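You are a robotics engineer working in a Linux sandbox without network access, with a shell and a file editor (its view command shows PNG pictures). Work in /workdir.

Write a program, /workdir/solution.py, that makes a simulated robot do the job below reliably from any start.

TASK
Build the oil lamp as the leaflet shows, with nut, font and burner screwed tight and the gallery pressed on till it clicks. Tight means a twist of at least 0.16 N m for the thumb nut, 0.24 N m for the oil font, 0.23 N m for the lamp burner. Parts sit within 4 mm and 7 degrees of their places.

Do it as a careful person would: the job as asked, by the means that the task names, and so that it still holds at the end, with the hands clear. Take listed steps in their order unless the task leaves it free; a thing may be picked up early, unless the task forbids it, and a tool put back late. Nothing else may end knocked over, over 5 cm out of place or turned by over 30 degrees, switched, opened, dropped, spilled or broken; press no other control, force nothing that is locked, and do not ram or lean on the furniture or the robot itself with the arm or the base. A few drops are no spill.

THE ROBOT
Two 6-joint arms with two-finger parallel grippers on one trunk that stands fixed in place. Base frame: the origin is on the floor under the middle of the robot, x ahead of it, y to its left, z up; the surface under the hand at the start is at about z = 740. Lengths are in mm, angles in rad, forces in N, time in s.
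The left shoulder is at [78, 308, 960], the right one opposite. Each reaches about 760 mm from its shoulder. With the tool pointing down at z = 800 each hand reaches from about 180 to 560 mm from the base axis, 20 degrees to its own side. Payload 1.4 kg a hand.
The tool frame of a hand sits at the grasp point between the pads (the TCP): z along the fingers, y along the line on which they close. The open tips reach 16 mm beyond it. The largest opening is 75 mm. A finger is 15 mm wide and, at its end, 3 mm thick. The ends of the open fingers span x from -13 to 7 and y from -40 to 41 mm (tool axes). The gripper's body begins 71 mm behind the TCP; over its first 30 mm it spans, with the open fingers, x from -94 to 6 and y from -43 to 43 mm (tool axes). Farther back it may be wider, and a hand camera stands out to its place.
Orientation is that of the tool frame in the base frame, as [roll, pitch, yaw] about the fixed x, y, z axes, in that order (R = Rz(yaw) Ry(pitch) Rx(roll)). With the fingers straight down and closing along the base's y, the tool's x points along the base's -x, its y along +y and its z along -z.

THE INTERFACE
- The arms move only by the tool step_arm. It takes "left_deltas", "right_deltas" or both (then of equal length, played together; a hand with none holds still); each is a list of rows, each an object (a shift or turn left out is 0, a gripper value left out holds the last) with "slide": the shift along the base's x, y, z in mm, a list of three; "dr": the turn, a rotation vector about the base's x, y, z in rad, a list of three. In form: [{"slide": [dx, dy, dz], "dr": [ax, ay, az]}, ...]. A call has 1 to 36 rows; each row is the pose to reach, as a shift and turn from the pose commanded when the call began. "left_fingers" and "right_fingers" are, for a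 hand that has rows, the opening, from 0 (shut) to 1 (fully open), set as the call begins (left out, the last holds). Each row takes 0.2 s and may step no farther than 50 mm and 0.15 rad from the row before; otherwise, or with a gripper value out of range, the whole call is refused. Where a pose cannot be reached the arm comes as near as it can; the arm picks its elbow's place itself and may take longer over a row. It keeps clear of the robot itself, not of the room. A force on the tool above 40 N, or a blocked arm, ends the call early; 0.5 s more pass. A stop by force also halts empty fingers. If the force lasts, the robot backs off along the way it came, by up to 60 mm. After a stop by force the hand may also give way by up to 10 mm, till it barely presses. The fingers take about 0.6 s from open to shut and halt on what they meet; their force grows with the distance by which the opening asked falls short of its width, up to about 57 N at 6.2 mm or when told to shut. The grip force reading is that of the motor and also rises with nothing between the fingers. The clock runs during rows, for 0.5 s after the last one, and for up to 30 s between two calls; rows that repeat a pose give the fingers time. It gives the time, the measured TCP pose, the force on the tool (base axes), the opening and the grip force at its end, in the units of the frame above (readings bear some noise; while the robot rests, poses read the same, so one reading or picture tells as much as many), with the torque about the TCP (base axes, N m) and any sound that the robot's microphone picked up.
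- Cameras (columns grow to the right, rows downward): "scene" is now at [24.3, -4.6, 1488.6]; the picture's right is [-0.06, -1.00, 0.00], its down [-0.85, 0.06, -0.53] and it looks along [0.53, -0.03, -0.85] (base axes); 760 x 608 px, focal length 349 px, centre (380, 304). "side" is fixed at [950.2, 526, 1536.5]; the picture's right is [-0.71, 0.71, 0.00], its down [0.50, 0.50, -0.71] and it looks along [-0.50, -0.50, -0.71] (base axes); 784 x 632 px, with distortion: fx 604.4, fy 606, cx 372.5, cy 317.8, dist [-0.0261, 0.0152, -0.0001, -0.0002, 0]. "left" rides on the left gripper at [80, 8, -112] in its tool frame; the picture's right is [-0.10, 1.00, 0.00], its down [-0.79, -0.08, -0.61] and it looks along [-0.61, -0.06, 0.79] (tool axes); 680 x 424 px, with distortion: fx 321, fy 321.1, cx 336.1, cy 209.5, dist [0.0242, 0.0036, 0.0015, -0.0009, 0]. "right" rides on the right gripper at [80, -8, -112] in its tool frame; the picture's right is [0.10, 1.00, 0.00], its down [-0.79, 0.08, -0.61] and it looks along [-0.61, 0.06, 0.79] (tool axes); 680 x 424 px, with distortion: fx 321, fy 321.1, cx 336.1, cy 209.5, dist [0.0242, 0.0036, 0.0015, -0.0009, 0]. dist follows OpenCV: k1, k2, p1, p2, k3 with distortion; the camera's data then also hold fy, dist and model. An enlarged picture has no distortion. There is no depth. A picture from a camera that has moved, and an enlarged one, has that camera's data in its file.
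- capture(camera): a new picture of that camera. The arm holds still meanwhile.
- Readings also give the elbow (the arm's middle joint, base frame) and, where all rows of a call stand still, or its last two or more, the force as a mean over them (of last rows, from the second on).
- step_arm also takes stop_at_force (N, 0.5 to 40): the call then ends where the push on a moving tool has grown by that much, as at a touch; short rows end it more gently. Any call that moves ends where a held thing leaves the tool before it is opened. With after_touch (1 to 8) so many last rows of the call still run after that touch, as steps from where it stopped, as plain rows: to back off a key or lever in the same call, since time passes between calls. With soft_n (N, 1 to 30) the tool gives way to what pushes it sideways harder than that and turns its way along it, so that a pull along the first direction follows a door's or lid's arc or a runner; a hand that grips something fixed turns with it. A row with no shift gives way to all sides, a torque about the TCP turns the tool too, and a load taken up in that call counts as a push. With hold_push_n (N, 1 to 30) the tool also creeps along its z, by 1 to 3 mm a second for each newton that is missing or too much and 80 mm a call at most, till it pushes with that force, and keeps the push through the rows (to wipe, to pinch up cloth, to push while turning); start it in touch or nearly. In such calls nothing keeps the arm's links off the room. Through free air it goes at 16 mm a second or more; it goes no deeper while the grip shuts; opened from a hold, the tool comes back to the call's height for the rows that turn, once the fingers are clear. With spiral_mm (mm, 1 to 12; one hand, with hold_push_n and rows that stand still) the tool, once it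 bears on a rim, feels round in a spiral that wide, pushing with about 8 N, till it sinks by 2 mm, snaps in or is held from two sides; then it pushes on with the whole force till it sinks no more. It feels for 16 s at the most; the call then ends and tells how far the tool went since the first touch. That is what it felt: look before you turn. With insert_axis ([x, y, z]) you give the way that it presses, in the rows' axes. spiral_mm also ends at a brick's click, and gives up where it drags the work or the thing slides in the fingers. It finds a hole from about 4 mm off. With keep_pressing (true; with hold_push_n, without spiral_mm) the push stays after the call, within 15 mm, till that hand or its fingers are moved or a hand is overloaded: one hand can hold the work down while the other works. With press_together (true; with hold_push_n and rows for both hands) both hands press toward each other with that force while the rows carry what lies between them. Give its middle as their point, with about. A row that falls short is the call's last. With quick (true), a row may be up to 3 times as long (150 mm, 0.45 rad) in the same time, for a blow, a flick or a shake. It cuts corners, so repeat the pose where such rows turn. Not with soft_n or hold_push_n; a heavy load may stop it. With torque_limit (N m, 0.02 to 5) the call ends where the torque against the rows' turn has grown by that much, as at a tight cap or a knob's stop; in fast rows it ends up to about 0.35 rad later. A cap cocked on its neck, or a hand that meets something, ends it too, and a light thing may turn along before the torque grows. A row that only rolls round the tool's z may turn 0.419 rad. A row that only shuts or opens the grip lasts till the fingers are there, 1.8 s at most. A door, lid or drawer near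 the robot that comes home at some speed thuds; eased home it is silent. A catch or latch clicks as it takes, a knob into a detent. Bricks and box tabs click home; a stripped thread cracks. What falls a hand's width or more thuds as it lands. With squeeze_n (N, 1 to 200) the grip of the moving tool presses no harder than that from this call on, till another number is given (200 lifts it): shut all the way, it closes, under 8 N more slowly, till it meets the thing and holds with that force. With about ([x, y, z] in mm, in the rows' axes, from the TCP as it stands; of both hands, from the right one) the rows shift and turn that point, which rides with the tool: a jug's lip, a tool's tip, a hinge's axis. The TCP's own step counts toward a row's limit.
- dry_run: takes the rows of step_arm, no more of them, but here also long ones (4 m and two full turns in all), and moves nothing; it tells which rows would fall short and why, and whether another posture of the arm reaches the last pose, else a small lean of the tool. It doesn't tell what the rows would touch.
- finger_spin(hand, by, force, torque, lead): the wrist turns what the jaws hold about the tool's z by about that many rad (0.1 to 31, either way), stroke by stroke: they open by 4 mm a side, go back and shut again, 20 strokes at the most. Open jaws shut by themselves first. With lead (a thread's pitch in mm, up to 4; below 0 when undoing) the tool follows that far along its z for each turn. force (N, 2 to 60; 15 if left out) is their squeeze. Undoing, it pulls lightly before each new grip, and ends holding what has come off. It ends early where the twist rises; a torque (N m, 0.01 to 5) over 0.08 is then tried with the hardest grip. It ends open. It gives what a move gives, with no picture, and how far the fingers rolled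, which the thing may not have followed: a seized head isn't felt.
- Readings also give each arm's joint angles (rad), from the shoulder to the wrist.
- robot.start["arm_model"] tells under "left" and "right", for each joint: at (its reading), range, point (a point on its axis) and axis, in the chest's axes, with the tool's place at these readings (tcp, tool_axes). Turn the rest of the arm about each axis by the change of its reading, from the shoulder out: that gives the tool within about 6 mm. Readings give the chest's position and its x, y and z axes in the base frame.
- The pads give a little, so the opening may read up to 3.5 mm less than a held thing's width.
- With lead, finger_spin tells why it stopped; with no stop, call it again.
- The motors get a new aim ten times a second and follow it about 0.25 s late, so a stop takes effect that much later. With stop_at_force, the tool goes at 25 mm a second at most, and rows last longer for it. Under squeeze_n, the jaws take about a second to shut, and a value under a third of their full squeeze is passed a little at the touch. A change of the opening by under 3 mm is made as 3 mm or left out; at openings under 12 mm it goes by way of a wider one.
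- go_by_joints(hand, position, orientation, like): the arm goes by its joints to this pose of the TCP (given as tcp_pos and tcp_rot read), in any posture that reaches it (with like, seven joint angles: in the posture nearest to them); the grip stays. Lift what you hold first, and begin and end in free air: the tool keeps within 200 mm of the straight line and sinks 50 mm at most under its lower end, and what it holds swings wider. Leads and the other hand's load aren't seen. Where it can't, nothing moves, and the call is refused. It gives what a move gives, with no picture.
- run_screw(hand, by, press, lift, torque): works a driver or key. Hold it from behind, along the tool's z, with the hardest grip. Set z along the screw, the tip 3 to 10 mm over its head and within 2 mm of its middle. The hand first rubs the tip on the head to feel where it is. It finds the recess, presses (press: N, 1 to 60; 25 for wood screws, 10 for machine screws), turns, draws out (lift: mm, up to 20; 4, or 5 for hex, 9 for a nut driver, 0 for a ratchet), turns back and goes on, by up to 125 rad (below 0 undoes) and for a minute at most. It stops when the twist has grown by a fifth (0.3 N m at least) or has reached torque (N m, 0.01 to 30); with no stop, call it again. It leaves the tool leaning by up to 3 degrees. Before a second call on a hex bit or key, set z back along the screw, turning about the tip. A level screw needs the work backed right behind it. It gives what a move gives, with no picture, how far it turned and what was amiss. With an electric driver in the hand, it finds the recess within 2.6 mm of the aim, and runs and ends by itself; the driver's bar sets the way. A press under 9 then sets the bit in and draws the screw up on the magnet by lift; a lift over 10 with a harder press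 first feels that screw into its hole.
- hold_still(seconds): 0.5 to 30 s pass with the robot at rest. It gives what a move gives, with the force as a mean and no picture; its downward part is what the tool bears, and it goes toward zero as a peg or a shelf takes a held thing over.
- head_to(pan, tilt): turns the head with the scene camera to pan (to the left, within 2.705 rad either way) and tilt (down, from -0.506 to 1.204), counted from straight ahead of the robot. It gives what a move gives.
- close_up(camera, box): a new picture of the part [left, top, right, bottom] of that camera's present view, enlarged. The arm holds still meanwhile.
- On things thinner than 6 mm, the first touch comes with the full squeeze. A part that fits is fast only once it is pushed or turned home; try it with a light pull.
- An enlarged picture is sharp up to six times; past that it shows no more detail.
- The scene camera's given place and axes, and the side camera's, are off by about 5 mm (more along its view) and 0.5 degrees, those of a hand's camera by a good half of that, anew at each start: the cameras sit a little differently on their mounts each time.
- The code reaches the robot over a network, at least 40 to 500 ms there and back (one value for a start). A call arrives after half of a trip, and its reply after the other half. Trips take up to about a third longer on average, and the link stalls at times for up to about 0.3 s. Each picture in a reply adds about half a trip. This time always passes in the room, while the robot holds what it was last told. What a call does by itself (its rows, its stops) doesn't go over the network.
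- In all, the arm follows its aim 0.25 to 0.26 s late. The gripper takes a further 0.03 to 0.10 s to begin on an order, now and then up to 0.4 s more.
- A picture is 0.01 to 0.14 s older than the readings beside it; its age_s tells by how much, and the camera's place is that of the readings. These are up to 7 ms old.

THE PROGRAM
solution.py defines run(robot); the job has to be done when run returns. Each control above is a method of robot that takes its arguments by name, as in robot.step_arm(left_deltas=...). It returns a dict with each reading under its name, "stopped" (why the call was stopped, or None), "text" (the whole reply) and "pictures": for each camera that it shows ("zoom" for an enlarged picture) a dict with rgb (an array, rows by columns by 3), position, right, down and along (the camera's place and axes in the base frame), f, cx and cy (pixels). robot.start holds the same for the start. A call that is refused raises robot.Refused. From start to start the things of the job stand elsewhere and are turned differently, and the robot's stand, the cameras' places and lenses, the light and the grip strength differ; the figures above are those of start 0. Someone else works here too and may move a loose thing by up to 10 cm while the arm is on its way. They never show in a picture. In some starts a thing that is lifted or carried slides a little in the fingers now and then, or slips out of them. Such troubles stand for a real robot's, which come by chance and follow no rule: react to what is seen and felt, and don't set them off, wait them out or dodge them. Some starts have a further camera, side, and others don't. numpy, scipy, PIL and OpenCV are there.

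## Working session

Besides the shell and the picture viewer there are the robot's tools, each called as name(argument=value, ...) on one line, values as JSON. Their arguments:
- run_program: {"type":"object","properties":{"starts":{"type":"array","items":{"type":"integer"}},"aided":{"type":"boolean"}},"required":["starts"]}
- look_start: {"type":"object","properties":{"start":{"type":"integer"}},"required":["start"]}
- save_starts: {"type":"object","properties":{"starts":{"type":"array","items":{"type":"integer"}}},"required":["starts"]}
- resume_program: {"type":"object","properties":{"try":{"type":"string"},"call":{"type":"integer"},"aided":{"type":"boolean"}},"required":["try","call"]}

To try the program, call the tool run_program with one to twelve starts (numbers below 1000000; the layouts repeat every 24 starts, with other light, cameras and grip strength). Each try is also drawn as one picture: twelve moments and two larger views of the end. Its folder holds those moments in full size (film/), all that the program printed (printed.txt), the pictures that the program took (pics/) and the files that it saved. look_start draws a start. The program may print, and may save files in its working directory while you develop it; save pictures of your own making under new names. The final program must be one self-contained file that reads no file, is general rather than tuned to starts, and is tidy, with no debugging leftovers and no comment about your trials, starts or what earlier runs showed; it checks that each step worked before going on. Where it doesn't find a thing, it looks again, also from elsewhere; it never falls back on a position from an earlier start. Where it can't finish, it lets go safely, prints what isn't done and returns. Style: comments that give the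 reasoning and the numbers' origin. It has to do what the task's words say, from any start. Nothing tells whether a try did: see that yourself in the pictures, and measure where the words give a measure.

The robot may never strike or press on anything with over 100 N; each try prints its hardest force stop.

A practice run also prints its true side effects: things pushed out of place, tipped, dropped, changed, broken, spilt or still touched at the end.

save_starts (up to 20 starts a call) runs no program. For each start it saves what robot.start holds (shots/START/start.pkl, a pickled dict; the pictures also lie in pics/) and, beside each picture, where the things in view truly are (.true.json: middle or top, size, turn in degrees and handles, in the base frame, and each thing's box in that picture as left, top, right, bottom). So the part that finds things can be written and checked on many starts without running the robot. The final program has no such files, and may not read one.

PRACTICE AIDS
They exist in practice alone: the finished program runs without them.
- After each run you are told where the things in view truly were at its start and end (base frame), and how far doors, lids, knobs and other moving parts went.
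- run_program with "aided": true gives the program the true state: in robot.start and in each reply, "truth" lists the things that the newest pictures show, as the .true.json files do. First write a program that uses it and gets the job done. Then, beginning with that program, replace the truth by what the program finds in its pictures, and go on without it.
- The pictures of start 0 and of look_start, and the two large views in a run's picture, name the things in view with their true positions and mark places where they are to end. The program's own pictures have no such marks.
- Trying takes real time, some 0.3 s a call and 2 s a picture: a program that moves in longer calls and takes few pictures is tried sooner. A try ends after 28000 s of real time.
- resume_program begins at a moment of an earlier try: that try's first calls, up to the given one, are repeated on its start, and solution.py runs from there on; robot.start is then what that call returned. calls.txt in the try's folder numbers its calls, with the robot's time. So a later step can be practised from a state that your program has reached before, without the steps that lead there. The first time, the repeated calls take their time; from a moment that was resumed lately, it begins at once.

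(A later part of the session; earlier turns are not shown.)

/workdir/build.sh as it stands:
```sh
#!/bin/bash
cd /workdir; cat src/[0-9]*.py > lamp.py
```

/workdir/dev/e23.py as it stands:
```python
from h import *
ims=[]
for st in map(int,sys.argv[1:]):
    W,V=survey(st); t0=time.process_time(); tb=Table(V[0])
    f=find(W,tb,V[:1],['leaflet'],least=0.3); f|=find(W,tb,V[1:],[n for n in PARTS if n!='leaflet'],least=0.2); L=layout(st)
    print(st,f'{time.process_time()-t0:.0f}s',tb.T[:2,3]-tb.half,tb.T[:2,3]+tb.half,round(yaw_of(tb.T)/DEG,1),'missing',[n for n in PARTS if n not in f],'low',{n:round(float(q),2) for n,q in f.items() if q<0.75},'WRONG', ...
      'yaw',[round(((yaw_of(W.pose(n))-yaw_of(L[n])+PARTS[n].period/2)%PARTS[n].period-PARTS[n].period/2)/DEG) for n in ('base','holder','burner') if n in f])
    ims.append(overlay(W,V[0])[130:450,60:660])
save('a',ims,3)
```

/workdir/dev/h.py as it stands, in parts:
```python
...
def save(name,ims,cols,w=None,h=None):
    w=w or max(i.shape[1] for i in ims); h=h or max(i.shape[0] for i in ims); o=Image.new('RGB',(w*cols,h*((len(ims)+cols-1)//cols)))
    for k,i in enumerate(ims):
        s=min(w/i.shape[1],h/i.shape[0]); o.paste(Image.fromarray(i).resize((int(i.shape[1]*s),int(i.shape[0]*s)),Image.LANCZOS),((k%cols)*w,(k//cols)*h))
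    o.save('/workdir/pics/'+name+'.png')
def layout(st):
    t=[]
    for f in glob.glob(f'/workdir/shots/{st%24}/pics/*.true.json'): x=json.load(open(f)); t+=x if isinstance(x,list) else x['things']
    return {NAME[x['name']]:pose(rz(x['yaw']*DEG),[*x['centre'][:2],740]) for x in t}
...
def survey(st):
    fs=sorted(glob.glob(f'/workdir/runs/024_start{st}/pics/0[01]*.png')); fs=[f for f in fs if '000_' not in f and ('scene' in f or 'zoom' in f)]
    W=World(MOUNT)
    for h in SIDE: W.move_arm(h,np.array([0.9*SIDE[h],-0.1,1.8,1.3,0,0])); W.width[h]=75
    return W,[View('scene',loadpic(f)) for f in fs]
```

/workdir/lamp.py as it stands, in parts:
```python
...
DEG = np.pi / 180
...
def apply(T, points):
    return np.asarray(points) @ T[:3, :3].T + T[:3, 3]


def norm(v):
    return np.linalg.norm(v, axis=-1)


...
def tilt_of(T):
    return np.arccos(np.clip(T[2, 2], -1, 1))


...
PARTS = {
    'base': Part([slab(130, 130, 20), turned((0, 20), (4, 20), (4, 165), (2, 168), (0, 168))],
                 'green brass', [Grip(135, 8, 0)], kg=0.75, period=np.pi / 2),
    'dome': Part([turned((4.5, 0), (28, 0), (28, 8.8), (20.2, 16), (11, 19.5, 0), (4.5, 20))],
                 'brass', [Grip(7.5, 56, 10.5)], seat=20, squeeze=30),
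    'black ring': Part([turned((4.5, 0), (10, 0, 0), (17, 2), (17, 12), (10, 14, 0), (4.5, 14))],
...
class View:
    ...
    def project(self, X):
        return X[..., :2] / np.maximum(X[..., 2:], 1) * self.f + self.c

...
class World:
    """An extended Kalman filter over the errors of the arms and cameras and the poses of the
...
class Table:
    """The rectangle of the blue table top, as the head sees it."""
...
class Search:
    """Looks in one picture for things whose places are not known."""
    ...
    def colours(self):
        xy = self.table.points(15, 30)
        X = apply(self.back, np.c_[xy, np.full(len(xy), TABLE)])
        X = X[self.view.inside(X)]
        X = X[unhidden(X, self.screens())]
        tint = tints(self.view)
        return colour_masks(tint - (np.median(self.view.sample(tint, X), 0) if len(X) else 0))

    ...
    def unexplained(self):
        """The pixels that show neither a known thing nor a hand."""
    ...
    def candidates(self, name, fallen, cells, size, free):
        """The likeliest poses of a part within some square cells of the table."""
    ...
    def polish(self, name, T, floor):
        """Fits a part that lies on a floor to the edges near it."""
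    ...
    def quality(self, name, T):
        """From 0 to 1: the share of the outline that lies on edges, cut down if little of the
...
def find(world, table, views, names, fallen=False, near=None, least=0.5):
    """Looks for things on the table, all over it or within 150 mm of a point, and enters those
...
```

```bash
cd /workdir; cat dev/job.py dev/rig.py
```

```text
from act import *
TILTS=np.arange(0,66,4)*DEG
def opening(name): return min(75,2*GRIP[name][1]+16)
def best_side(S,name,T,tilt,heights,balls,spread=1.6):
    h0=heading(S.h,T[:3,3]); best=(-99,0,0)
    for d in sorted(np.arange(-spread,spread+.01,0.2),key=abs):
        if 6-2*abs(d)<best[0]: break
        Gp=grasp(name,T,h0+d,tilt); g=S.room([up(z)@Gp for z in heights],balls)
        if g>0.5: best=max(best,(min(g,6)-2*abs(d),h0+d,g))
    return best
def seat(G,name): return G.W.frame('base')[0]@up(SEAT[name])
def lamp_top(G,name):
    i=ORDER.index(name); return max([168]+[SEAT[n]+PARTS[n][0][0].height for n in ORDER[:i] if n!='holder'])
def plan_fit(G,name,arms=SIDE):
    W=G.W; T=W.frame(name)[0]; L=seat(G,name); rise=lamp_top(G,name)-SEAT[name]+12; options=[]
    for h in arms:
        S=G.space(h); balls=hand_balls(h,opening(name))
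        for tilt in TILTS:
            a=best_side(S,name,T,tilt,(0,45,20),balls)
            if a[0]<-50: continue
            for drop in (range(0,80,6) if name in ORDER[:4] else [0]):
                b=best_side(S,name,up(drop)@L,tilt,(0,rise-drop,(rise-drop)/2),balls,0.8)
                if b[0]>-50: options.append((a[0]+b[0]-0.04*drop-0.1*abs(tilt/DEG-26),h,tilt,a[1],b[1],drop,a[2],b[2])); break
    return max(options) if options else None
def err(G,name):
    t=G.truth.get(name); T=G.W.frame(name)[0]; hh=max(sh.height for sh,P in PARTS[name])
    return None if t is None else (np.round(apply(T,np.array([0,0,hh/2]))-t['centre'],1),round(np.degrees(np.arccos(min(1,T[2,2]))),1),t['tilt'])
def pick(G,h,name,az,tilt):
    W=G.W; aim=lambda:grasp(name,W.frame(name)[0],az,tilt); z,r,deep,force=GRIP[name]; tip=np.array([1,0,deep])
    G.travel(h,up(45)@aim(),fingers=opening(name),squeeze_n=200); a=G.look(h,tag='pre '+name)
    G.glide(h,up(10)@aim()); b=G.look(h,W.frame(name)[0][:3,3]+[0,0,z],60,tag='near '+name)
    e=G.settle(h,aim(),tip,0.8)
    G.send(h,[G.cmd[h]]*3,fingers=0,squeeze_n=force); w=G.r[h+'_grip_width']
    T=W.frame(name)[0]; Hd=W.tool(h)[0]; off=apply(inv(Hd),apply(T,np.array([0,0,z]))); T=shift(-off[1]*Hd[:3,1])@T
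    W.put(name,T,[.05,.05,0.03*(name in('base','holder','burner')),1.5,1.5,1.5],h); before=W.things[name].T
    G.glide(h,up(35)@W.tool(h)[0]); c=G.look(h,W.tool(h)[0][:3,3],60,tag='held '+name); d=twist(W.things[name].T,before)
    print(f'pick {name} {h} tilt {tilt/DEG:.0f} sup {a.get(name,0):.2f} {b.get(name,0):.2f} {c.get(name,0):.2f} e {e} w {w} {G.r[h+"_grip_width"]} F {G.r[h+"_grasp_force"]} moved {d[:3]/DEG} {d[3:]}')
def carry_pose(G,h,name,T,az):
    """tool pose that puts the held thing at T with the hand leaning toward az"""
    H=T@inv(G.W.things[name].T); now=np.arctan2(-H[0,1],H[1,1]); return T@pose(rz(az-now),0)@inv(T)@H
def offset(G,name):
    X=inv(G.W.frame('base')[0])@G.W.frame(name)[0]; return np.round(X[:3,3],1),np.round(X[:2,2]/DEG,1)
def fit_on(G,h,name,az,drop):
    W=G.W; top=lamp_top(G,name); at=lambda z:carry_pose(G,h,name,W.frame('base')[0]@up(z),az); foot=lambda:W.things[name].T[:3,3]
    G.travel(h,at(top+14)); G.look(h,tag='over '+name)
    G.glide(h,at(top+3)); a=G.look(h,apply(W.frame('base')[0],np.array([0,0,top-20])),80,tag='align '+name)
    e=G.settle(h,at(top+1),foot()); print(' aligned',e,{k:round(v,2) for k,v in a.items()},'sig',W.sigma(name,'base')[3:])
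    for z in (top-6,top-16):
        G.glide(h,at(z),v=3); print(' ',z,*offset(G,name),G.r[h+'_force'])
    W.loosen(name,[.05,.05,0,1,1,2]); W.loosen('base',[.005,.005,.005,1,1,.3]); G.look(h,tag='in '+name); print('  seen',*offset(G,name))
    G.glide(h,at(SEAT[name]+drop+1),v=8); print('  low',*offset(G,name),G.r[h+'_force'])
    W.loosen(name,[.05,.05,0,1,1,2]); W.loosen('base',[.005,.005,.005,1,1,.3]); G.look(h,tag='low '+name); print('  seen',*offset(G,name))
    G.send(h,[G.cmd[h]]*2,fingers=opening(name),squeeze_n=200); print('  ',[l for l in G.r['text'].split('\n') if 'sound' in l.lower()])
    W.put(name,seat(G,name),[.02,.02,0,.4,.4,1],'base')
    G.glide(h,at_clear(G,h,top),v=25); a=G.look(h,tag='done '+name); print('  done',*offset(G,name),round(a.get(name,0),2),err(G,name),err(G,'base'))
def at_clear(G,h,top):
    T=G.W.tool(h)[0]; return shift(-45*T[:3,2]+[0,0,10])@T

def extra(G): return [l for l in G.r['text'].split('\n') if not l.startswith(('left_','right_','time','chest','head','left joints','right joints'))]
def enter(G,h,name,az,top,depth=5):
    W=G.W; at=lambda z:carry_pose(G,h,name,W.frame('base')[0]@up(z),az); foot=lambda:W.things[name].T[:3,3]
    G.travel(h,at(top+14)); G.look(h,tag='over '+name)
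    G.glide(h,at(top+5)); a=G.look(h,apply(W.frame('base')[0],np.array([0,0,top-20])),80,tag='align '+name)
    e=G.settle(h,at(top+2),foot()); print(' aligned',e,'sig',W.sigma(name,'base')[3:])
    G.glide(h,at(top-depth),v=2); print('  in',*offset(G,name),G.r[h+'_force'])
    return at
def spin(G,h,angle,dz=0,step=0.13,**kw):
    L=G.W.frame('base')[0]; A=G.goal; n=int(np.ceil(abs(angle)/step)); Ts=[L@pose(rz(angle*t),[0,0,dz*t])@inv(L)@A for t in np.arange(n+1)/n]; qs=[G.W.reading_for(h,T) for T in Ts]
    G.goal=Ts[-1]; return G.send(h,[fk(h,G.aim(h,b,a)) for a,b in zip(qs,qs[1:])],**kw)

def azimuth(G,h): H=G.W.tool(h)[0]; return np.arctan2(-H[0,1],H[1,1])
def stroke_range(G,h,name,T,tilt,margin=3):
    S=G.space(h,skip=[name]); h0=heading(h,T[:3,3]); balls=hand_balls(h,opening(name)); ends=[]
    for sgn in(1,-1):
        d=0
        while d<2.2 and S.room([grasp(name,T,h0+sgn*(d+0.1),tilt)],balls,0.09)>margin: d+=0.1
        ends.append(h0+sgn*d)
    return ends
def arc(G,h,name,L,tilt,a,b,dz=0,step=0.13,**kw):
    n=int(np.ceil(abs(b-a)/step)); qs=[G.W.reading_for(h,grasp(name,L@up(dz*t),a+(b-a)*t,tilt)) for t in np.arange(n+1)/n]
    return G.send(h,[fk(h,G.aim(h,y,x)) for x,y in zip(qs,qs[1:])],**kw)

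def other(h): return 'right' if h=='left' else 'left'
def watch_pose(G,o,point,az):
    S=G.space(o); balls=hand_balls(o,75); best=[]
    for phi in np.arange(0,2*np.pi,0.2):
        for dist in(400,470):
            for el in(0.2,0.4):
                eye=point+dist*np.array([np.cos(phi)*np.cos(el),np.sin(phi)*np.cos(el),np.sin(el)])
                if eye[1]*SIDE[o]<150: continue
                for roll in(0,0.8,-0.8,1.5,-1.5):
                    Rt=lean(phi+np.pi,np.pi/2-el)@rz(roll)@ry(0.33); T=pose(Rt,eye-Rt@MOUNT[o][:3,3]); q=S.joints(T)
                    if ok(q,0.15): best.append((abs(np.sin(phi-az))-0.3*el-0.05*abs(roll)-0.1*np.abs(q-G.W.q[o]).max()-dist/2000,q))
    for _,q in sorted(best,key=lambda b:-b[0]):
        if S.room_q(q,balls)>25: return q
def lamp_point(G,z): return apply(G.W.frame('base')[0],np.array([0,0,z]))
def watch(G,o,z,az):
    G.travel(o,watch_pose(G,o,lamp_point(G,z),az),fingers=75); return G.look(o,tag='watch')
def both(G,h,name,z,tag,r=65):
    a=G.look(other(h),lamp_point(G,z),r,tag=tag+' '+name); b=G.look(h,lamp_point(G,z),r+15,tag=tag+' '+name); return np.round([a.get(name,0),b.get(name,0)],2)
def mouth_of(name):
    return {'holder':SEAT['font']+72,'burner':SEAT['font']+72,'wick':SEAT['burner']+41.5,'gallery':SEAT['wick']+24,'spreader':SEAT['burner']+41.5,'chimney':SEAT['gallery']+22,'shade':SEAT['holder']+25.7,'crown':SEAT['shade']+76}.get(name,168)
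def insert(G,h,name,az,depth=6):
    W=G.W; top=lamp_top(G,name); mouth=mouth_of(name); at=lambda z,d=(0,0):carry_pose(G,h,name,W.frame('base')[0]@shift(d[0],d[1],z),az); foot=lambda:W.things[name].T[:3,3]
    watch(G,other(h),mouth,az)
    G.travel(h,at(top+14)); G.look(h,tag='over '+name)
    if top>mouth+5:
        both(G,h,name,top,'high',90); G.settle(h,at(top+3),foot(),1.5); G.glide(h,at(mouth+5),v=8)
    else: G.glide(h,at(mouth+5))
    for k in range(2):
        s=both(G,h,name,mouth+5,'align'); e=G.settle(h,at(mouth+2),foot()); print(' aligned',s,e,'sig',W.sigma(name,'base')[3:],'tilt',offset(G,name)[1])
        G.glide(h,at(mouth-depth),v=2); o=offset(G,name)[0]; print('  in',o-[0,0,mouth],G.r[h+'_force'],*extra(G))
        W.loosen(name,[.02,.02,0,.5,.5,1]); W.loosen('base',[.003,.003,.003,.5,.5,.1]); s=both(G,h,name,mouth,'in'); o=offset(G,name); print('  seen',s,o[0]-[0,0,mouth],o[1],err(G,name))
        if o[0][2]<mouth-2 and np.hypot(*o[0][:2])<2.5+2*(name in('shade','chimney')): return at
        G.glide(h,up(5)@W.tool(h)[0])
    raise Trouble('no entry')
def lower(G,h,name,at,z,over=3):
    G.glide(h,at(z+3),v=5); G.glide(h,at(z-over),v=2); print('  low',*offset(G,name),G.r[h+'_force'],*extra(G))
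def let_go(G,h,name,z,width=None):
    W=G.W; T=W.frame(name)[0]; G.send(h,[G.cmd[h]]*2,fingers=width or opening(name),squeeze_n=200); B=W.frame('base')[0]; X=inv(B)@T
    W.put(name,B@pose(rz(np.arctan2(X[1,0],X[0,0])),[0,0,z]),[.02,.02,.05*(name in('holder','burner')),.5,.5,3],'base')
def check(G,h,name):
    z=offset(G,name)[0][2]; s=G.look(other(h),lamp_point(G,z+15),75,tag='done '+name); print('  done',name,round(s.get(name,0),2),*offset(G,name),err(G,name),G.truth.get(name,{}).get('foot_top_z'),err(G,'base'))
def screw(G,h,name,tilt,limit,squeeze=200,then=None):
    W=G.W
    for k in range(24):
        L=lambda:W.frame('base')[0]@up(offset(G,name)[0][2])
        r=arc(G,h,name,L(),tilt,a0:=azimuth(G,h),stroke_range(G,h,name,L(),tilt,-3)[1],-0.6,torque_limit=limit); t=G.truth; turned=(a0-azimuth(G,h))%(2*np.pi)
        print(k,'z',offset(G,name)[0][2],'truth',t[name]['foot_top_z'][0]-740,t[name]['yaw'],t[name]['tilt'],'base',t['base']['centre'],t['base']['yaw'],t['base']['tilt'],'M',r[h+'_ft_torque'][2],'F',r[h+'_force'],'turned',round(turned,2),'lag',round((G.log[-1]['cmd'][-1]-G.log[-1]['q'])[5]*1e3),*extra(G))
        if r['stopped']: return
        if t[name]['tilt']>20: raise Trouble('fell')
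        let_go(G,h,name,offset(G,name)[0][2],2*GRIP[name][1]+12)
        if then and then!=tilt: tilt=then; G.glide(h,grasp(name,L(),azimuth(G,h),tilt))
        hi=stroke_range(G,h,name,L(),tilt,-3)[0]; rise=0
        if name=='burner':
            T=W.frame(name)[0]; knob=np.arctan2(T[1,0],T[0,0]); rise=14
            while abs(np.cos(hi-knob))<0.7: hi-=0.1
            G.glide(h,up(rise)@W.tool(h)[0])
        arc(G,h,name,L()@up(rise),tilt,azimuth(G,h),hi)
        W.loosen('base',[.002,.002,.02,.5,.5,0]); G.look(h,tag='open')
        G.settle(h,grasp(name,L(),hi,tilt),np.array([1,0,GRIP[name][2]]),tol=1.2,tries=3); G.send(h,[G.cmd[h]]*3,fingers=0,squeeze_n=squeeze)
        W.put(name,W.frame(name)[0],[.01,.01,.02*(name=='burner'),.5,.5,.5],h)

def fix_lamp(G):
    W=G.W; B=W.frame('base')[0]; X={n:W.things[n].T for n in W.things if W.things[n].parent=='base'}
    W.put('base',pose(rz(np.arctan2(B[1,0],B[0,0])),[B[0,3],B[1,3],740]),[.001,.001,.02,2,2,.1])
    for n,T in X.items(): W.things[n].T=pose(rz(np.arctan2(T[1,0],T[0,0])),[0,0,SEAT[n]]); W.reset(n,[.005,.005,.1*(n in('holder','burner')),.3,.3,.7])
def retreat(G,h,dz=25):
    T=G.W.tool(h)[0]; G.glide(h,shift(-25*T[:3,2])@up(dz)@T,v=20)
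def simple(G,h,name,over=3,depth=6):
    G.park(other(h)); p=plan_fit(G,name,[h]); pick(G,h,name,p[3],p[2]); G.checkpoint(name+'_held')
    at=insert(G,h,name,p[4],depth); lower(G,h,name,at,SEAT[name],over); W=G.W; W.loosen(name,[.02,.02,0,.5,.5,1]); print('  seen',both(G,h,name,SEAT[name]+15,'low'),*offset(G,name)); return at
def finish(G,h,name):
    let_go(G,h,name,SEAT[name]); retreat(G,h); check(G,h,name); G.checkpoint(name)
STIFF=np.array([80,80,80,10,10,10.])
def spring(h,q,force,point):
    T,P,A=fk(h,q,True); return np.cross(A,apply(T,point)-P)@force/1000/STIFF
def resync(G,h):
    T=fk(h,G.W.q[h]); r=G.call('go_by_joints',hand=h,position=T[:3,3].tolist(),orientation=Rotation.from_matrix(T[:3,:3]).as_euler('xyz').tolist(),like=G.r[h+'_joint angles']); G.cmd[h]=T; G.bias[h]=np.zeros(6)
    print('resync',(ik(h,T)-G.W.q[h])*1e3,r['time_s'],*extra(G))
def press(G,h,az,tilt=25*DEG):
    W=G.W; name='gallery'; tip=np.array([3.5,0,17.5]); R=lean(az,tilt); at=lambda z:pose(R,apply(W.frame(name)[0],np.array([0,0,z]))-R@tip)
    G.glide(h,up(28)@W.tool(h)[0]); G.glide(h,at(34),fingers=23); both(G,h,name,SEAT[name]+20,'press'); print(' e',G.settle(h,at(28),tip,0.8),G.r[h+'_grip_width'])
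    G.glide(h,at(5),v=4); here=lambda:apply(inv(W.frame(name)[0])@W.tool(h)[0],tip); print(here(),G.r[h+'_force']); both(G,h,name,SEAT[name]+20,'press')
    q0=ik(h,G.cmd[h]); dq=spring(h,W.q[h],np.array([0,0,-1.]),tip)
    for F in range(4,41,4):
        G.send(h,[fk(h,q0+dq*(F-d)) for d in(3,2,1,0)]); print(F,here(),G.r[h+'_force'],*extra(G))
        if 'heard' in G.r['text'] or G.r['stopped']: break
    both(G,h,name,SEAT[name]+20,'press'); G.send(h,[fk(h,q0+dq*f) for f in np.linspace(F,0,8)]); G.glide(h,at(36),v=8)
from world import *
import pickle,time,copy
DOWN=ry(np.pi)
def between(A,B,t): return pose(rot(t*logr(B[:3,:3]@A[:3,:3].T))@A[:3,:3],A[:3,3]+t*(B[:3,3]-A[:3,3]))
def lean(az,tilt): return rz(az)@ry(np.pi-tilt)
def heading(h,p): return np.arctan2(p[1]-300*SIDE[h],p[0]-60)
class Rig:
    def __init__(s,robot):
        s.robot=robot; s.W=World(); s.cmd={h:read(robot.start,h) for h in SIDE}; s.views=[]; s.note(robot.start); s.scene=robot.start['pictures']['scene']; s.lens={c:p for c,p in robot.start['pictures'].items()}; s.truth={}
        s.true(robot.start)
    def true(s,r):
        for t in r.get('truth',[]): s.truth[NAME.get(t['name'],t['name'])]=t
    def note(s,r):
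        s.r=r
        for h in SIDE: s.W.moved(h,ik(h,read(r,h))); s.W.width[h]=r[h+'_grip_width']
    def send(s,h,Ts,fingers=None,free=True,**kw):
        for i in range(0,len(Ts),36):
            c=Ts[i:i+36]; C=s.cmd[h]
            a={h+'_deltas':[{'slide':(T[:3,3]-C[:3,3]).tolist(),'dr':logr(T[:3,:3]@C[:3,:3].T).tolist()} for T in c]}
            if fingers is not None: a[h+'_fingers']=float(np.clip(fingers/75,0,1))
            s.note(s.robot.step_arm(**a,**kw)); s.cmd[h]=c[-1]
            if s.r['stopped']:
                print('STOP',s.r['stopped']); s.cmd[h]=read(s.r,h); break
        return s.r
    def joints(s,h,q,v=40,w=0.13,**kw):
        q0=ik(h,s.cmd[h]); n=1
        while True:
            Ts=[fk(h,q0+(q-q0)*t) for t in np.arange(n+1)/n]
            if all(np.linalg.norm(a[:3,3]-b[:3,3])<v and np.linalg.norm(logr(a[:3,:3]@b[:3,:3].T))<w for a,b in zip(Ts,Ts[1:])): break
            n+=1
        return s.send(h,Ts[1:],**kw)
    def go(s,h,T,**kw): return s.joints(h,s.W.reading_for(h,T),**kw)
    def line(s,h,T,v=30,w=0.1,**kw):
        A=s.cmd[h]; B=fk(h,s.W.reading_for(h,T)); x=twist(B,A); n=max(1,int(np.ceil(max(np.linalg.norm(x[3:])/v,np.linalg.norm(x[:3])/w))))
        return s.send(h,[between(A,B,t) for t in np.arange(1,n+1)/n],**kw)
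    def pic(s,cam,point=None,radius=None,tag=None):
        if point is None: r=s.robot.capture(camera=cam); p=r['pictures'][cam]
        else:
            L=s.lens[cam]; C=s.cam(cam); x=apply(inv(C),np.array(point,float)); H,Wd=L['rgb'].shape[:2]
            u=x[:2]/x[2]*L['f']+[L['cx'],L['cy']]; hh=np.clip(radius*L['f']/x[2],H/12,H/2); half=np.array([hh*Wd/H,hh]); u=np.clip(u,half,[Wd,H]-half)
            r=s.robot.close_up(camera=cam,box=np.r_[u-half,u+half].tolist()); p=r['pictures']['zoom']
        s.true(r); v=view_of(s.W,p,cam); s.views.append(dict(cam=cam,pic=p,W=copy.deepcopy(s.W),tag=tag,truth=r.get('truth'))); return v
    def cam(s,cam):
        if cam=='scene': p=s.scene; return nudge(pose(np.array([p['right'],p['down'],p['along']]).T,p['position']),s.W.head)
        return s.W.tool(cam)[0]@MOUNT[cam]@move_by(s.W.arm[cam][30:])
    def look(s,cam,point=None,radius=None,names=None,tag=None,**kw):
        v=s.pic(cam,point,radius,tag); r=s.W.observe(v,names,**kw); s.views[-1]['after']=copy.deepcopy(s.W); s.views[-1]['sup']=r; return r
    def park(s,h): s.joints(h,np.array([0.9*SIDE[h],-0.1,1.8,1.3,0,0]))
    def dump(s):
        for v in s.views:
            for k in ('W','after'):
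                if k in v:
                    v[k].P=v[k].P.astype(np.float32)
                    for t in v[k].things.values(): t.pieces=None
        pickle.dump(s.views,open('views.pkl','wb'))
    def aided_start(s):
        for h in SIDE: s.park(h)
        s.pic('scene')
        for n,T in truth({'truth':s.truth.values()}).items(): s.W.put(n,T,[0,0,0.01*(n=='base'),.3,.3,0])
    def calibrate(s,h,count=8):
        rng=np.random.default_rng(2); n=0; P=np.array([s.W.frame(k)[0][:3,3] for k in s.W.things])
        while n<count:
            p=np.array([rng.uniform(280,560),SIDE[h]*rng.uniform(-20,430)+40,rng.uniform(955,1030)])
            T=pose(lean(heading(h,p),rng.uniform(-0.1,0.6))@rx(rng.uniform(-.4,.4))@rz(rng.uniform(-1.9,1.9)),p); q=ik(h,T)
            if not ok(q,0.08): continue
            x=apply(inv(T@MOUNT[h]),P)
            if ((np.abs(x[:,0])<0.95*x[:,2])&(x[:,1]>-0.6*x[:,2])&(x[:,1]<-0.05*x[:,2])).sum()<3: continue
            q0=ik(h,s.cmd[h])
            if min(fk(h,q0+(q-q0)*t)[2,3] for t in np.linspace(0,1,10))<945: continue
            s.joints(h,q); s.look(h,tag='cal'); n+=1
def loadviews(path):
    V=pickle.load(open(path+'/views.pkl','rb'))
    for v in V:
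        for k in ('W','after'):
            if k in v:
                v[k].P=v[k].P.astype(float)
                for n,t in v[k].things.items(): t.pieces=PARTS[n]
        v['view']=View(v['pic']); v['view'].name=v['cam']
    return V
```

```bash
cd /workdir; ./build.sh; cd dev; (python e23.py 25 27 31 & python e23.py 32 33 35; wait)
```

```text
25 20s [ 220. -595.] [935. 685.] 0.0 missing ['black ring', 'stem', 'bead', 'nut', 'font', 'burner', 'wick', 'chimney', 'shade'] low {'brass ring': 0.72, 'dome': 0.55} WRONG {'spreader': array([-328.88,  -92.16]), 'brass ring': array([ 193.96, -173.15]), 'dome': array([  55.88, -458.34])} yaw [0, 2]
27 15s [ 271.93 -456.96] [1000.62  823.48] 0.4 missing ['bead', 'shade'] low {'base': 0.67, 'nut': 0.23} WRONG {'nut': array([ 83.03, 211.49])} yaw [1, 0, -4]
31 19s [ 262.17 -581.9 ] [984.02 694.6 ] -0.3 missing ['stem', 'burner', 'wick', 'shade'] low {'chimney': 0.7, 'dome': 0.53} WRONG {'dome': array([-204.59, -487.59])} yaw [0, 1]
32 21s [ 220. -655.] [940. 640.] 0.0 missing ['black ring', 'stem', 'nut', 'font', 'burner', 'shade'] low {'base': 0.68, 'spreader': 0.71, 'dome': 0.51} WRONG {'spreader': array([-333.16,  383.87]), 'dome': array([-184.7 , -296.01])} yaw [0, 0]
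33 17s [ 313.35 -547.41] [1032.25  732.97] 0.5 missing ['font', 'burner'] low {'base': 0.69, 'spreader': 0.73} WRONG {'nut': array([-19.76, -17.64]), 'spreader': array([-64.94, 168.82])} yaw [0, 1]
35 18s [ 224.18 -598.06] [955.97 697.68] 0.5 missing ['stem', 'burner'] low {'base': 0.73, 'brass ring': 0.63} WRONG {'brass ring': array([ 108.27, -661.69])} yaw [1, 2]
```

View /workdir/pics/a.png

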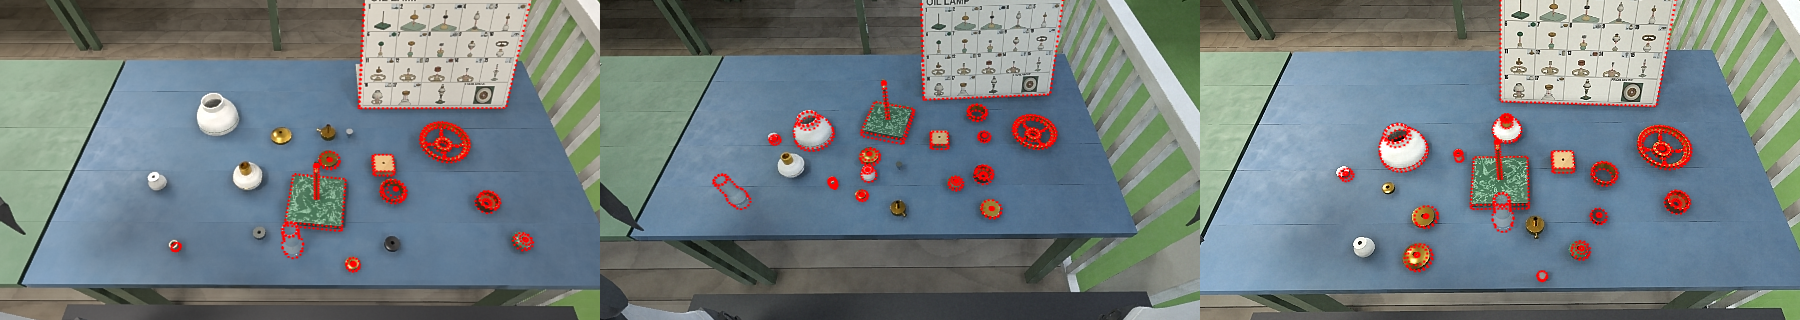

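```bash
cd /workdir/dev; cat > e24.py <<'E'
from h import *
st=int(sys.argv[1]); W,V=survey(st); tb=Table(V[0]); L=layout(st)
ims=[]
COL={'blue':(60,90,200),'pale':(255,255,255),'dark':(90,0,90),'brass':(255,200,0),'copper':(255,60,0),'green':(0,200,0),'wood':(150,100,50)}
for v in V[1:]:
    s=Search(W,tb,v); m=np.zeros_like(v.rgb)
    for c in ['blue','dark','pale','brass','copper','green']: m[s.colours[c]]=COL[c]
    ims+= [v.rgb,m]
save('a',ims,4,480,384)
E
python e24.py 25
```

```text
(no output)
```

View /workdir/pics/a.png

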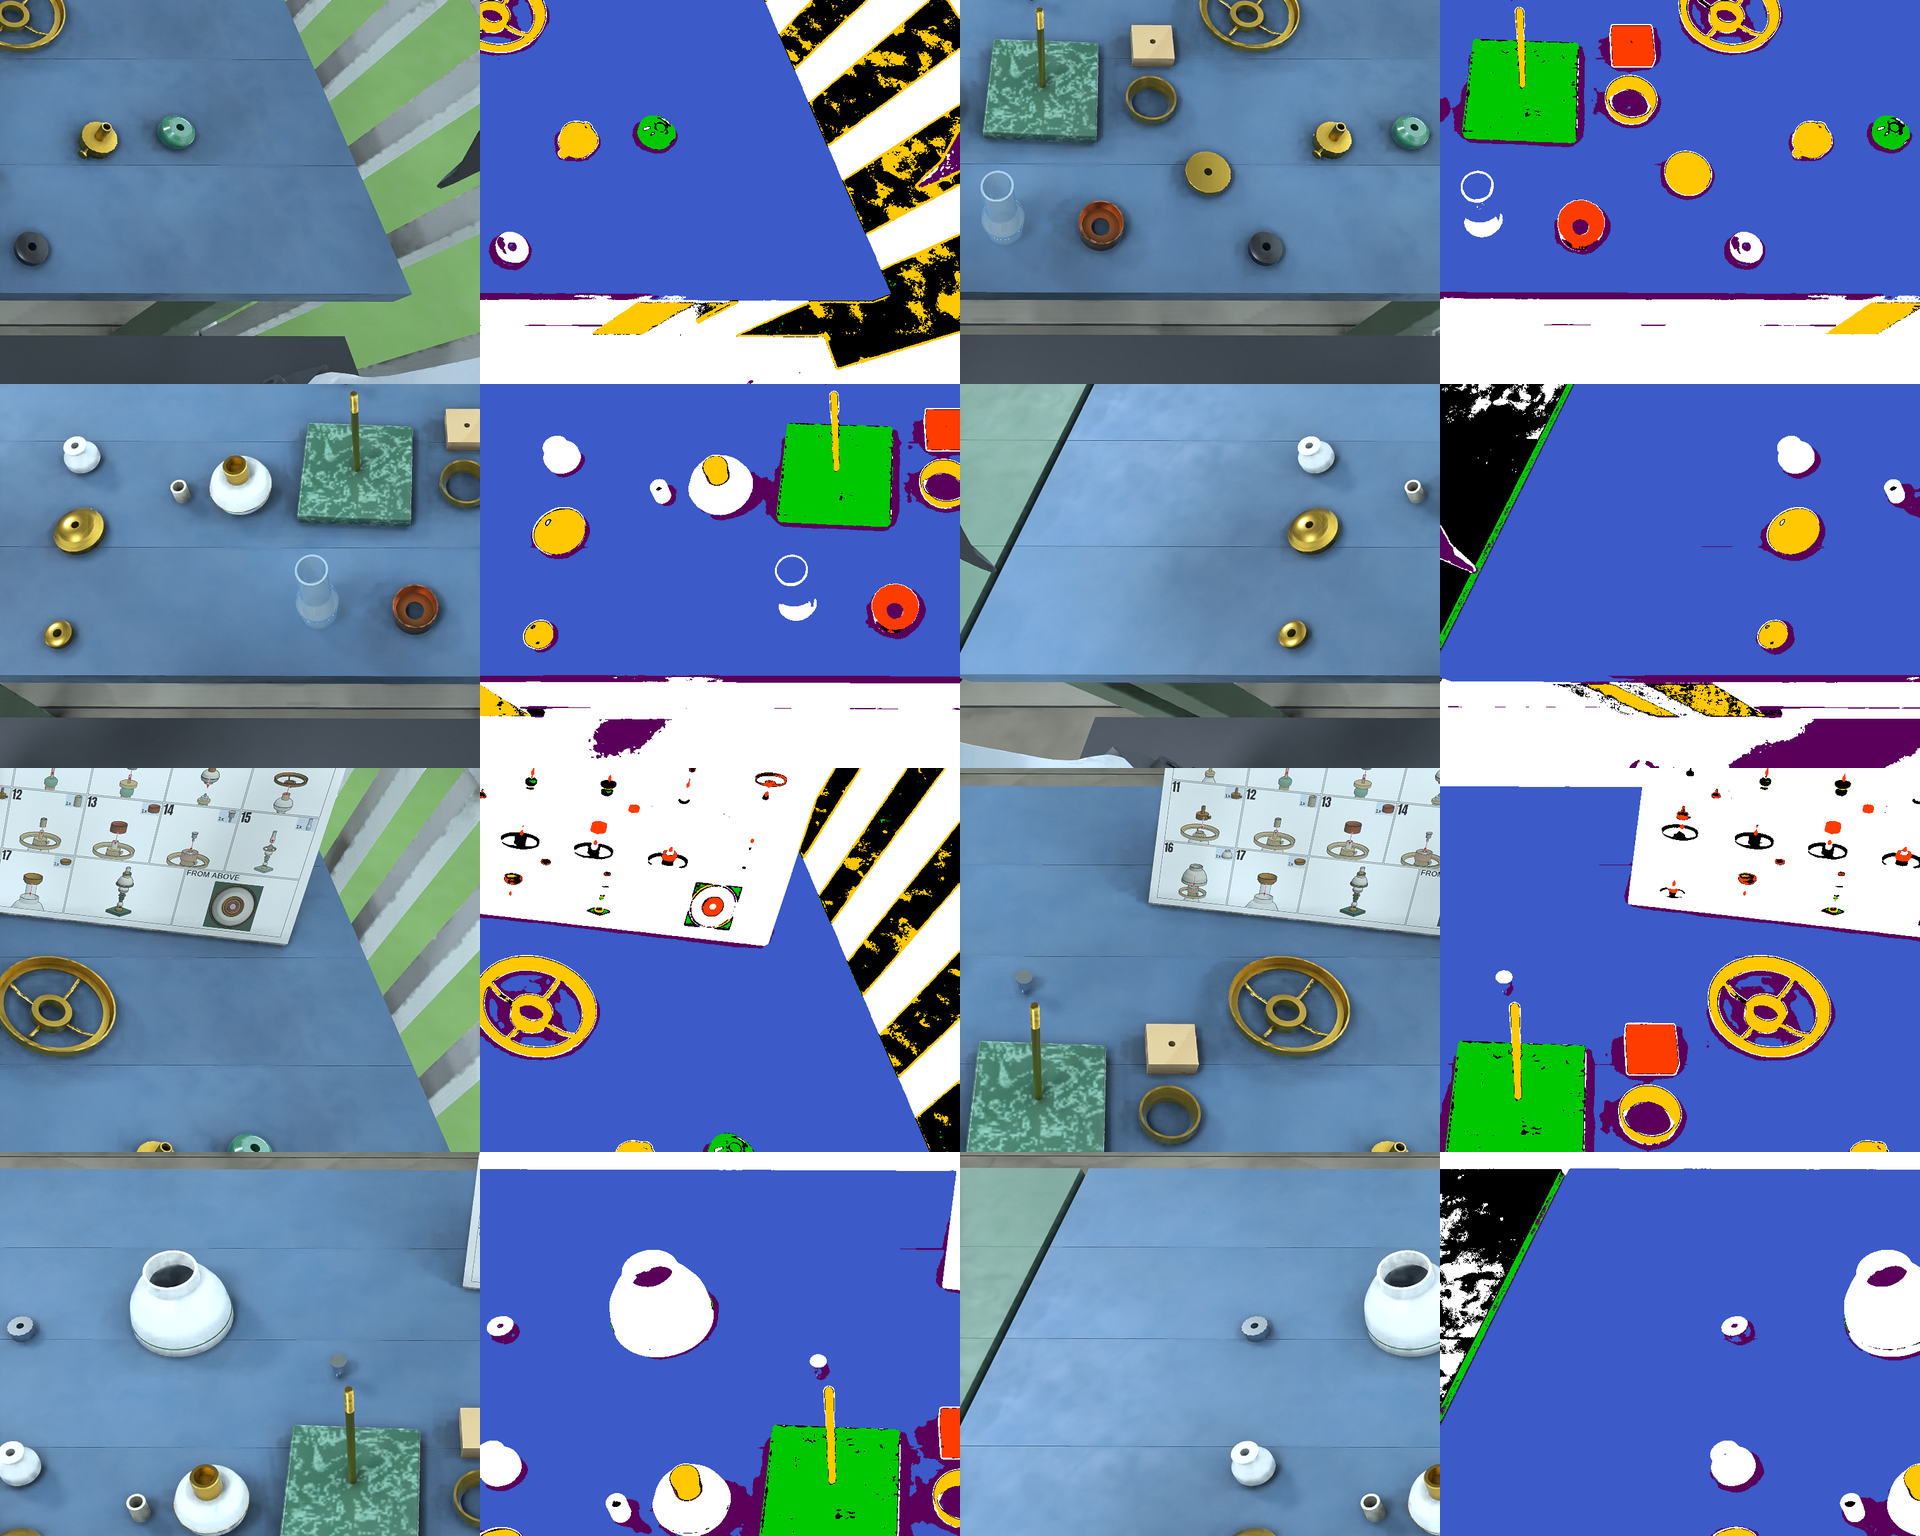

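```bash
cd /workdir/dev; cat > e24.py <<'E'
from h import *
st=int(sys.argv[1]); W,V=survey(st); tb=Table(V[0]); L=layout(st)
S=[Search(W,tb,v) for v in V[1:]]
for n,T in L.items():
    off=[np.abs(s.view.project(apply(s.back,T[:3,3]))/s.view.size-0.5).max() for s in S]; s=S[int(np.argmin(off))]
    c=s.candidates(n,False,[T[:2,3]],97,s.unexplained())
    if not c: print(n,'none'); continue
    sc,U,_,fl=max(c,key=lambda c:c[0]); P=s.polish(n,U,fl)
    print(n,round(min(off),2),round(sc,2),U[:2,3]-T[:2,3],P[:2,3]-T[:2,3],round(s.quality(n,P),2),round(tilt_of(P)/DEG,1), P[2,3])
E
python e24.py 25
```

```text
base 0.27 0.65 [-5.52  0.  ] [-5.19 -0.53] 0.82 0.0 740.0
dome 0.24 0.8 [-5.52 -1.84] [-4.88 -1.18] 0.91 0.0 740.0
black ring 0.14 0.67 [-6.67  0.  ] [-6.2   0.65] 0.91 0.0 740.0
stem 0.31 0.73 [-5.72 -1.91] [-5.61 -1.78] 0.94 0.0 740.0
brass ring 0.2 0.78 [-5.  0.] [-4.25 -0.29] 0.94 0.0 740.0
bead 0.16 0.64 [-7.36  0.  ] [-8.07  0.8 ] 0.92 0.0 740.0
cup 0.05 0.82 [-5.33  0.  ] [-5.96  0.37] 0.85 0.0 740.0
holder 0.17 0.81 [-8.34  0.  ] [-8.57  0.02] 0.88 0.0 740.0
wick 0.22 0.71 [-5.72 -1.91] [-5.9  -1.17] 0.98 0.0 740.0
spreader 0.2 0.49 [-6.88 -1.72] [-7.13 -1.09] 0.83 0.0 740.0
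chimney 0.16 0.65 [-4.71  0.  ] [-4.89 -0.6 ] 0.9 0.0 740.0
shade 0.12 0.73 [-7.11 -1.78] [-7.36 -2.61] 0.96 0.0 740.0
crown 0.24 0.82 [-7.62  0.  ] [-6.73 -0.29] 0.95 0.0 740.0
nut 0.12 0.68 [-7.11 -3.56] [-6.77 -2.99] 0.94 0.0 740.0
font 0.22 0.79 [-5.52  0.  ] [-5.84 -1.17] 0.92 0.0 740.0
burner 0.26 0.7 [-3.68 -3.68] [-3.31 -3.41] 0.83 0.0 740.0
```

```bash
cd /workdir/dev; cat > e24.py <<'E'
from h import *
import lamp
st=int(sys.argv[1]); W,V=survey(st); tb=Table(V[0]); L=layout(st)
oq=Search.quality
def q(s,n,T):
    r=oq(s,n,T); print(n,T[:2,3],round(r,2),'OK' if n in L and norm(T[:2,3]-L[n][:2,3])<20 else ''); return r
Search.quality=q
oo=World.observe
def o(s,*a,**k):
    r=oo(s,*a,**k); print('   observe',r,s.error['scene']); return r
World.observe=o
f=find(W,tb,V[1:],[n for n in PARTS if n!='leaflet'],least=0.2)
E
python e24.py 25
```

```text
base [459.64  23.46] 0.79 OK
base [480.1   24.68] 0.46 OK
base [ 743.89 -599.64] 0.03 
dome [387.13 339.82] 0.91 OK
dome [ 452.17 -105.22] 0.52 
dome [ 355.95 -159.19] 0.39 
black ring [ 267.79 -212.35] 0.91 OK
black ring [265.35 332.01] 0.27 
black ring [ 441.77 -102.81] 0.59 
stem [481.37 355.26] 0.94 OK
stem [ 716.44 -460.64] 0.42 
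stem [454.85 164.78] 0.41 
brass ring [265.75 333.71] 0.94 OK
brass ring [ 571.64 -234.74] 0.63 
brass ring [472.13 171.63] 0.7 
bead [ 401.88 -398.21] 0.89 OK
bead [508.23  48.49] 0.46 
bead [490.84  10.69] 0.44 
cup [ 352.04 -160.63] 0.85 OK
cup [382.97 334.25] 0.66 
cup [ 445.28 -105.15] 0.38 
nut [664.23 395.01] 0.94 OK
nut [265.31 332.96] 0.1 
nut [497.98 368.06] 0.69 
font [434.16 156.83] 0.92 OK
font [ 547.48 -248.32] 0.23 
font [ 567.84 -216.24] 0.18 
holder [ 570.87 -234.17] 0.85 OK
burner [ 393.69 -307.41] 0.83 OK
burner [377.88 341.87] 0.36 
burner [ 568.01 -233.89] 0.38 
wick [434.1  229.83] 0.98 OK
wick [ 775.17 -278.32] 0.5 
wick [ 713.54 -460.16] 0.27 
gallery [291.61 -40.15] 0.78 
gallery [300.81 -41.31] 0.4 
gallery [ 521.74 -109.6 ] 0.21 
spreader [284.51 -39.14] 0.75 
spreader [432.28 228.76] 0.75 
spreader [602.86  40.92] 0.83 OK
chimney [294.1   62.41] 0.9 OK
chimney [ 235.19 -185.1 ] 0.51 
chimney [232.4 284.8] 0.3 
shade [686.64 219.39] 0.96 OK
shade [410.51 -96.72] 0.02 
shade [ 580.06 -232.56] 0.03 
crown [ 444.27 -103.29] 0.95 OK
crown [381.68 334.79] 0.49 
crown [ 608.78 -231.33] 0.29 
block [ 522.53 -110.43] 0.93 
block [ 494.78 -108.41] 0.33 
block [ 572.44 -275.45] 0.03 
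shade [686.64 219.39] 0.96 OK
   observe {'shade': np.float64(0.9234972677595629)} [-0.   -0.01  0.   -0.68 -0.11  2.85]
base [459.64  23.46] 0.79 OK
   observe {'base': np.float64(0.8023255813953488)} [-0.   -0.    0.   -0.66 -0.04  3.79]
chimney [294.1   62.41] 0.9 OK
   observe {'chimney': np.float64(0.8809523809523809)} [-0.   -0.    0.   -0.96 -0.02  4.13]
holder [ 570.87 -234.17] 0.85 OK
   observe {'holder': np.float64(0.44285714285714284)} [-0.   -0.    0.   -1.09  0.02  4.16]
font [434.16 156.83] 0.92 OK
   observe {'font': np.float64(0.9095238095238095)} [-0.   -0.    0.   -1.42 -0.08  4.55]
block [ 522.53 -110.43] 0.93 
   observe {'block': np.float64(0.7463768115942029)} [-0.   -0.    0.   -1.46 -0.08  4.29]
crown [ 444.27 -103.29] 0.95 OK
   observe {'crown': np.float64(0.521505376344086)} [-0.   -0.    0.   -1.5  -0.06  4.16]
dome [387.13 339.82] 0.91 OK
   observe {'dome': np.float64(0.48226950354609927)} [-0.   -0.    0.   -1.42  0.07  4.1 ]
burner [ 393.69 -307.41] 0.83 OK
   observe {'burner': np.float64(0.6713286713286714)} [-0.   -0.   -0.   -1.55  0.33  4.46]
stem [481.37 355.26] 0.94 OK
   observe {'stem': np.float64(0.46236559139784944)} [-0.   -0.   -0.   -1.54  0.33  4.66]
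cup [ 352.04 -160.63] 0.85 OK
   observe {'cup': np.float64(0.8316831683168316)} [-0.   -0.   -0.   -1.73  0.44  4.86]
wick [434.1  229.83] 0.98 OK
   observe {'wick': np.float64(0.6666666666666666)} [-0.   -0.   -0.   -1.81  0.39  4.92]
bead [ 401.88 -398.21] 0.89 OK
   observe {'bead': np.float64(0.3958333333333333)} [-0.   -0.   -0.   -1.7   0.28  4.92]
black ring [ 267.79 -212.35] 0.91 OK
   observe {'black ring': np.float64(0.5443037974683544)} [-0.   -0.   -0.   -1.6   0.29  5.03]
nut [664.23 395.01] 0.94 OK
   observe {'nut': np.float64(0.3709677419354839)} [-0.   -0.    0.   -1.65  0.27  5.09]
brass ring [265.75 333.71] 0.94 OK
   observe {'brass ring': np.float64(0.8615384615384616)} [-0.   -0.    0.   -1.78  0.18  5.1 ]
gallery [291.61 -40.15] 0.78 
   observe {'gallery': np.float64(0.7320574162679426)} [-0.   -0.    0.   -1.73  0.25  5.72]
spreader [602.86  40.92] 0.83 OK
   observe {'spreader': np.float64(0.7962962962962963)} [-0.   -0.    0.   -2.12  0.16  5.7 ]
```

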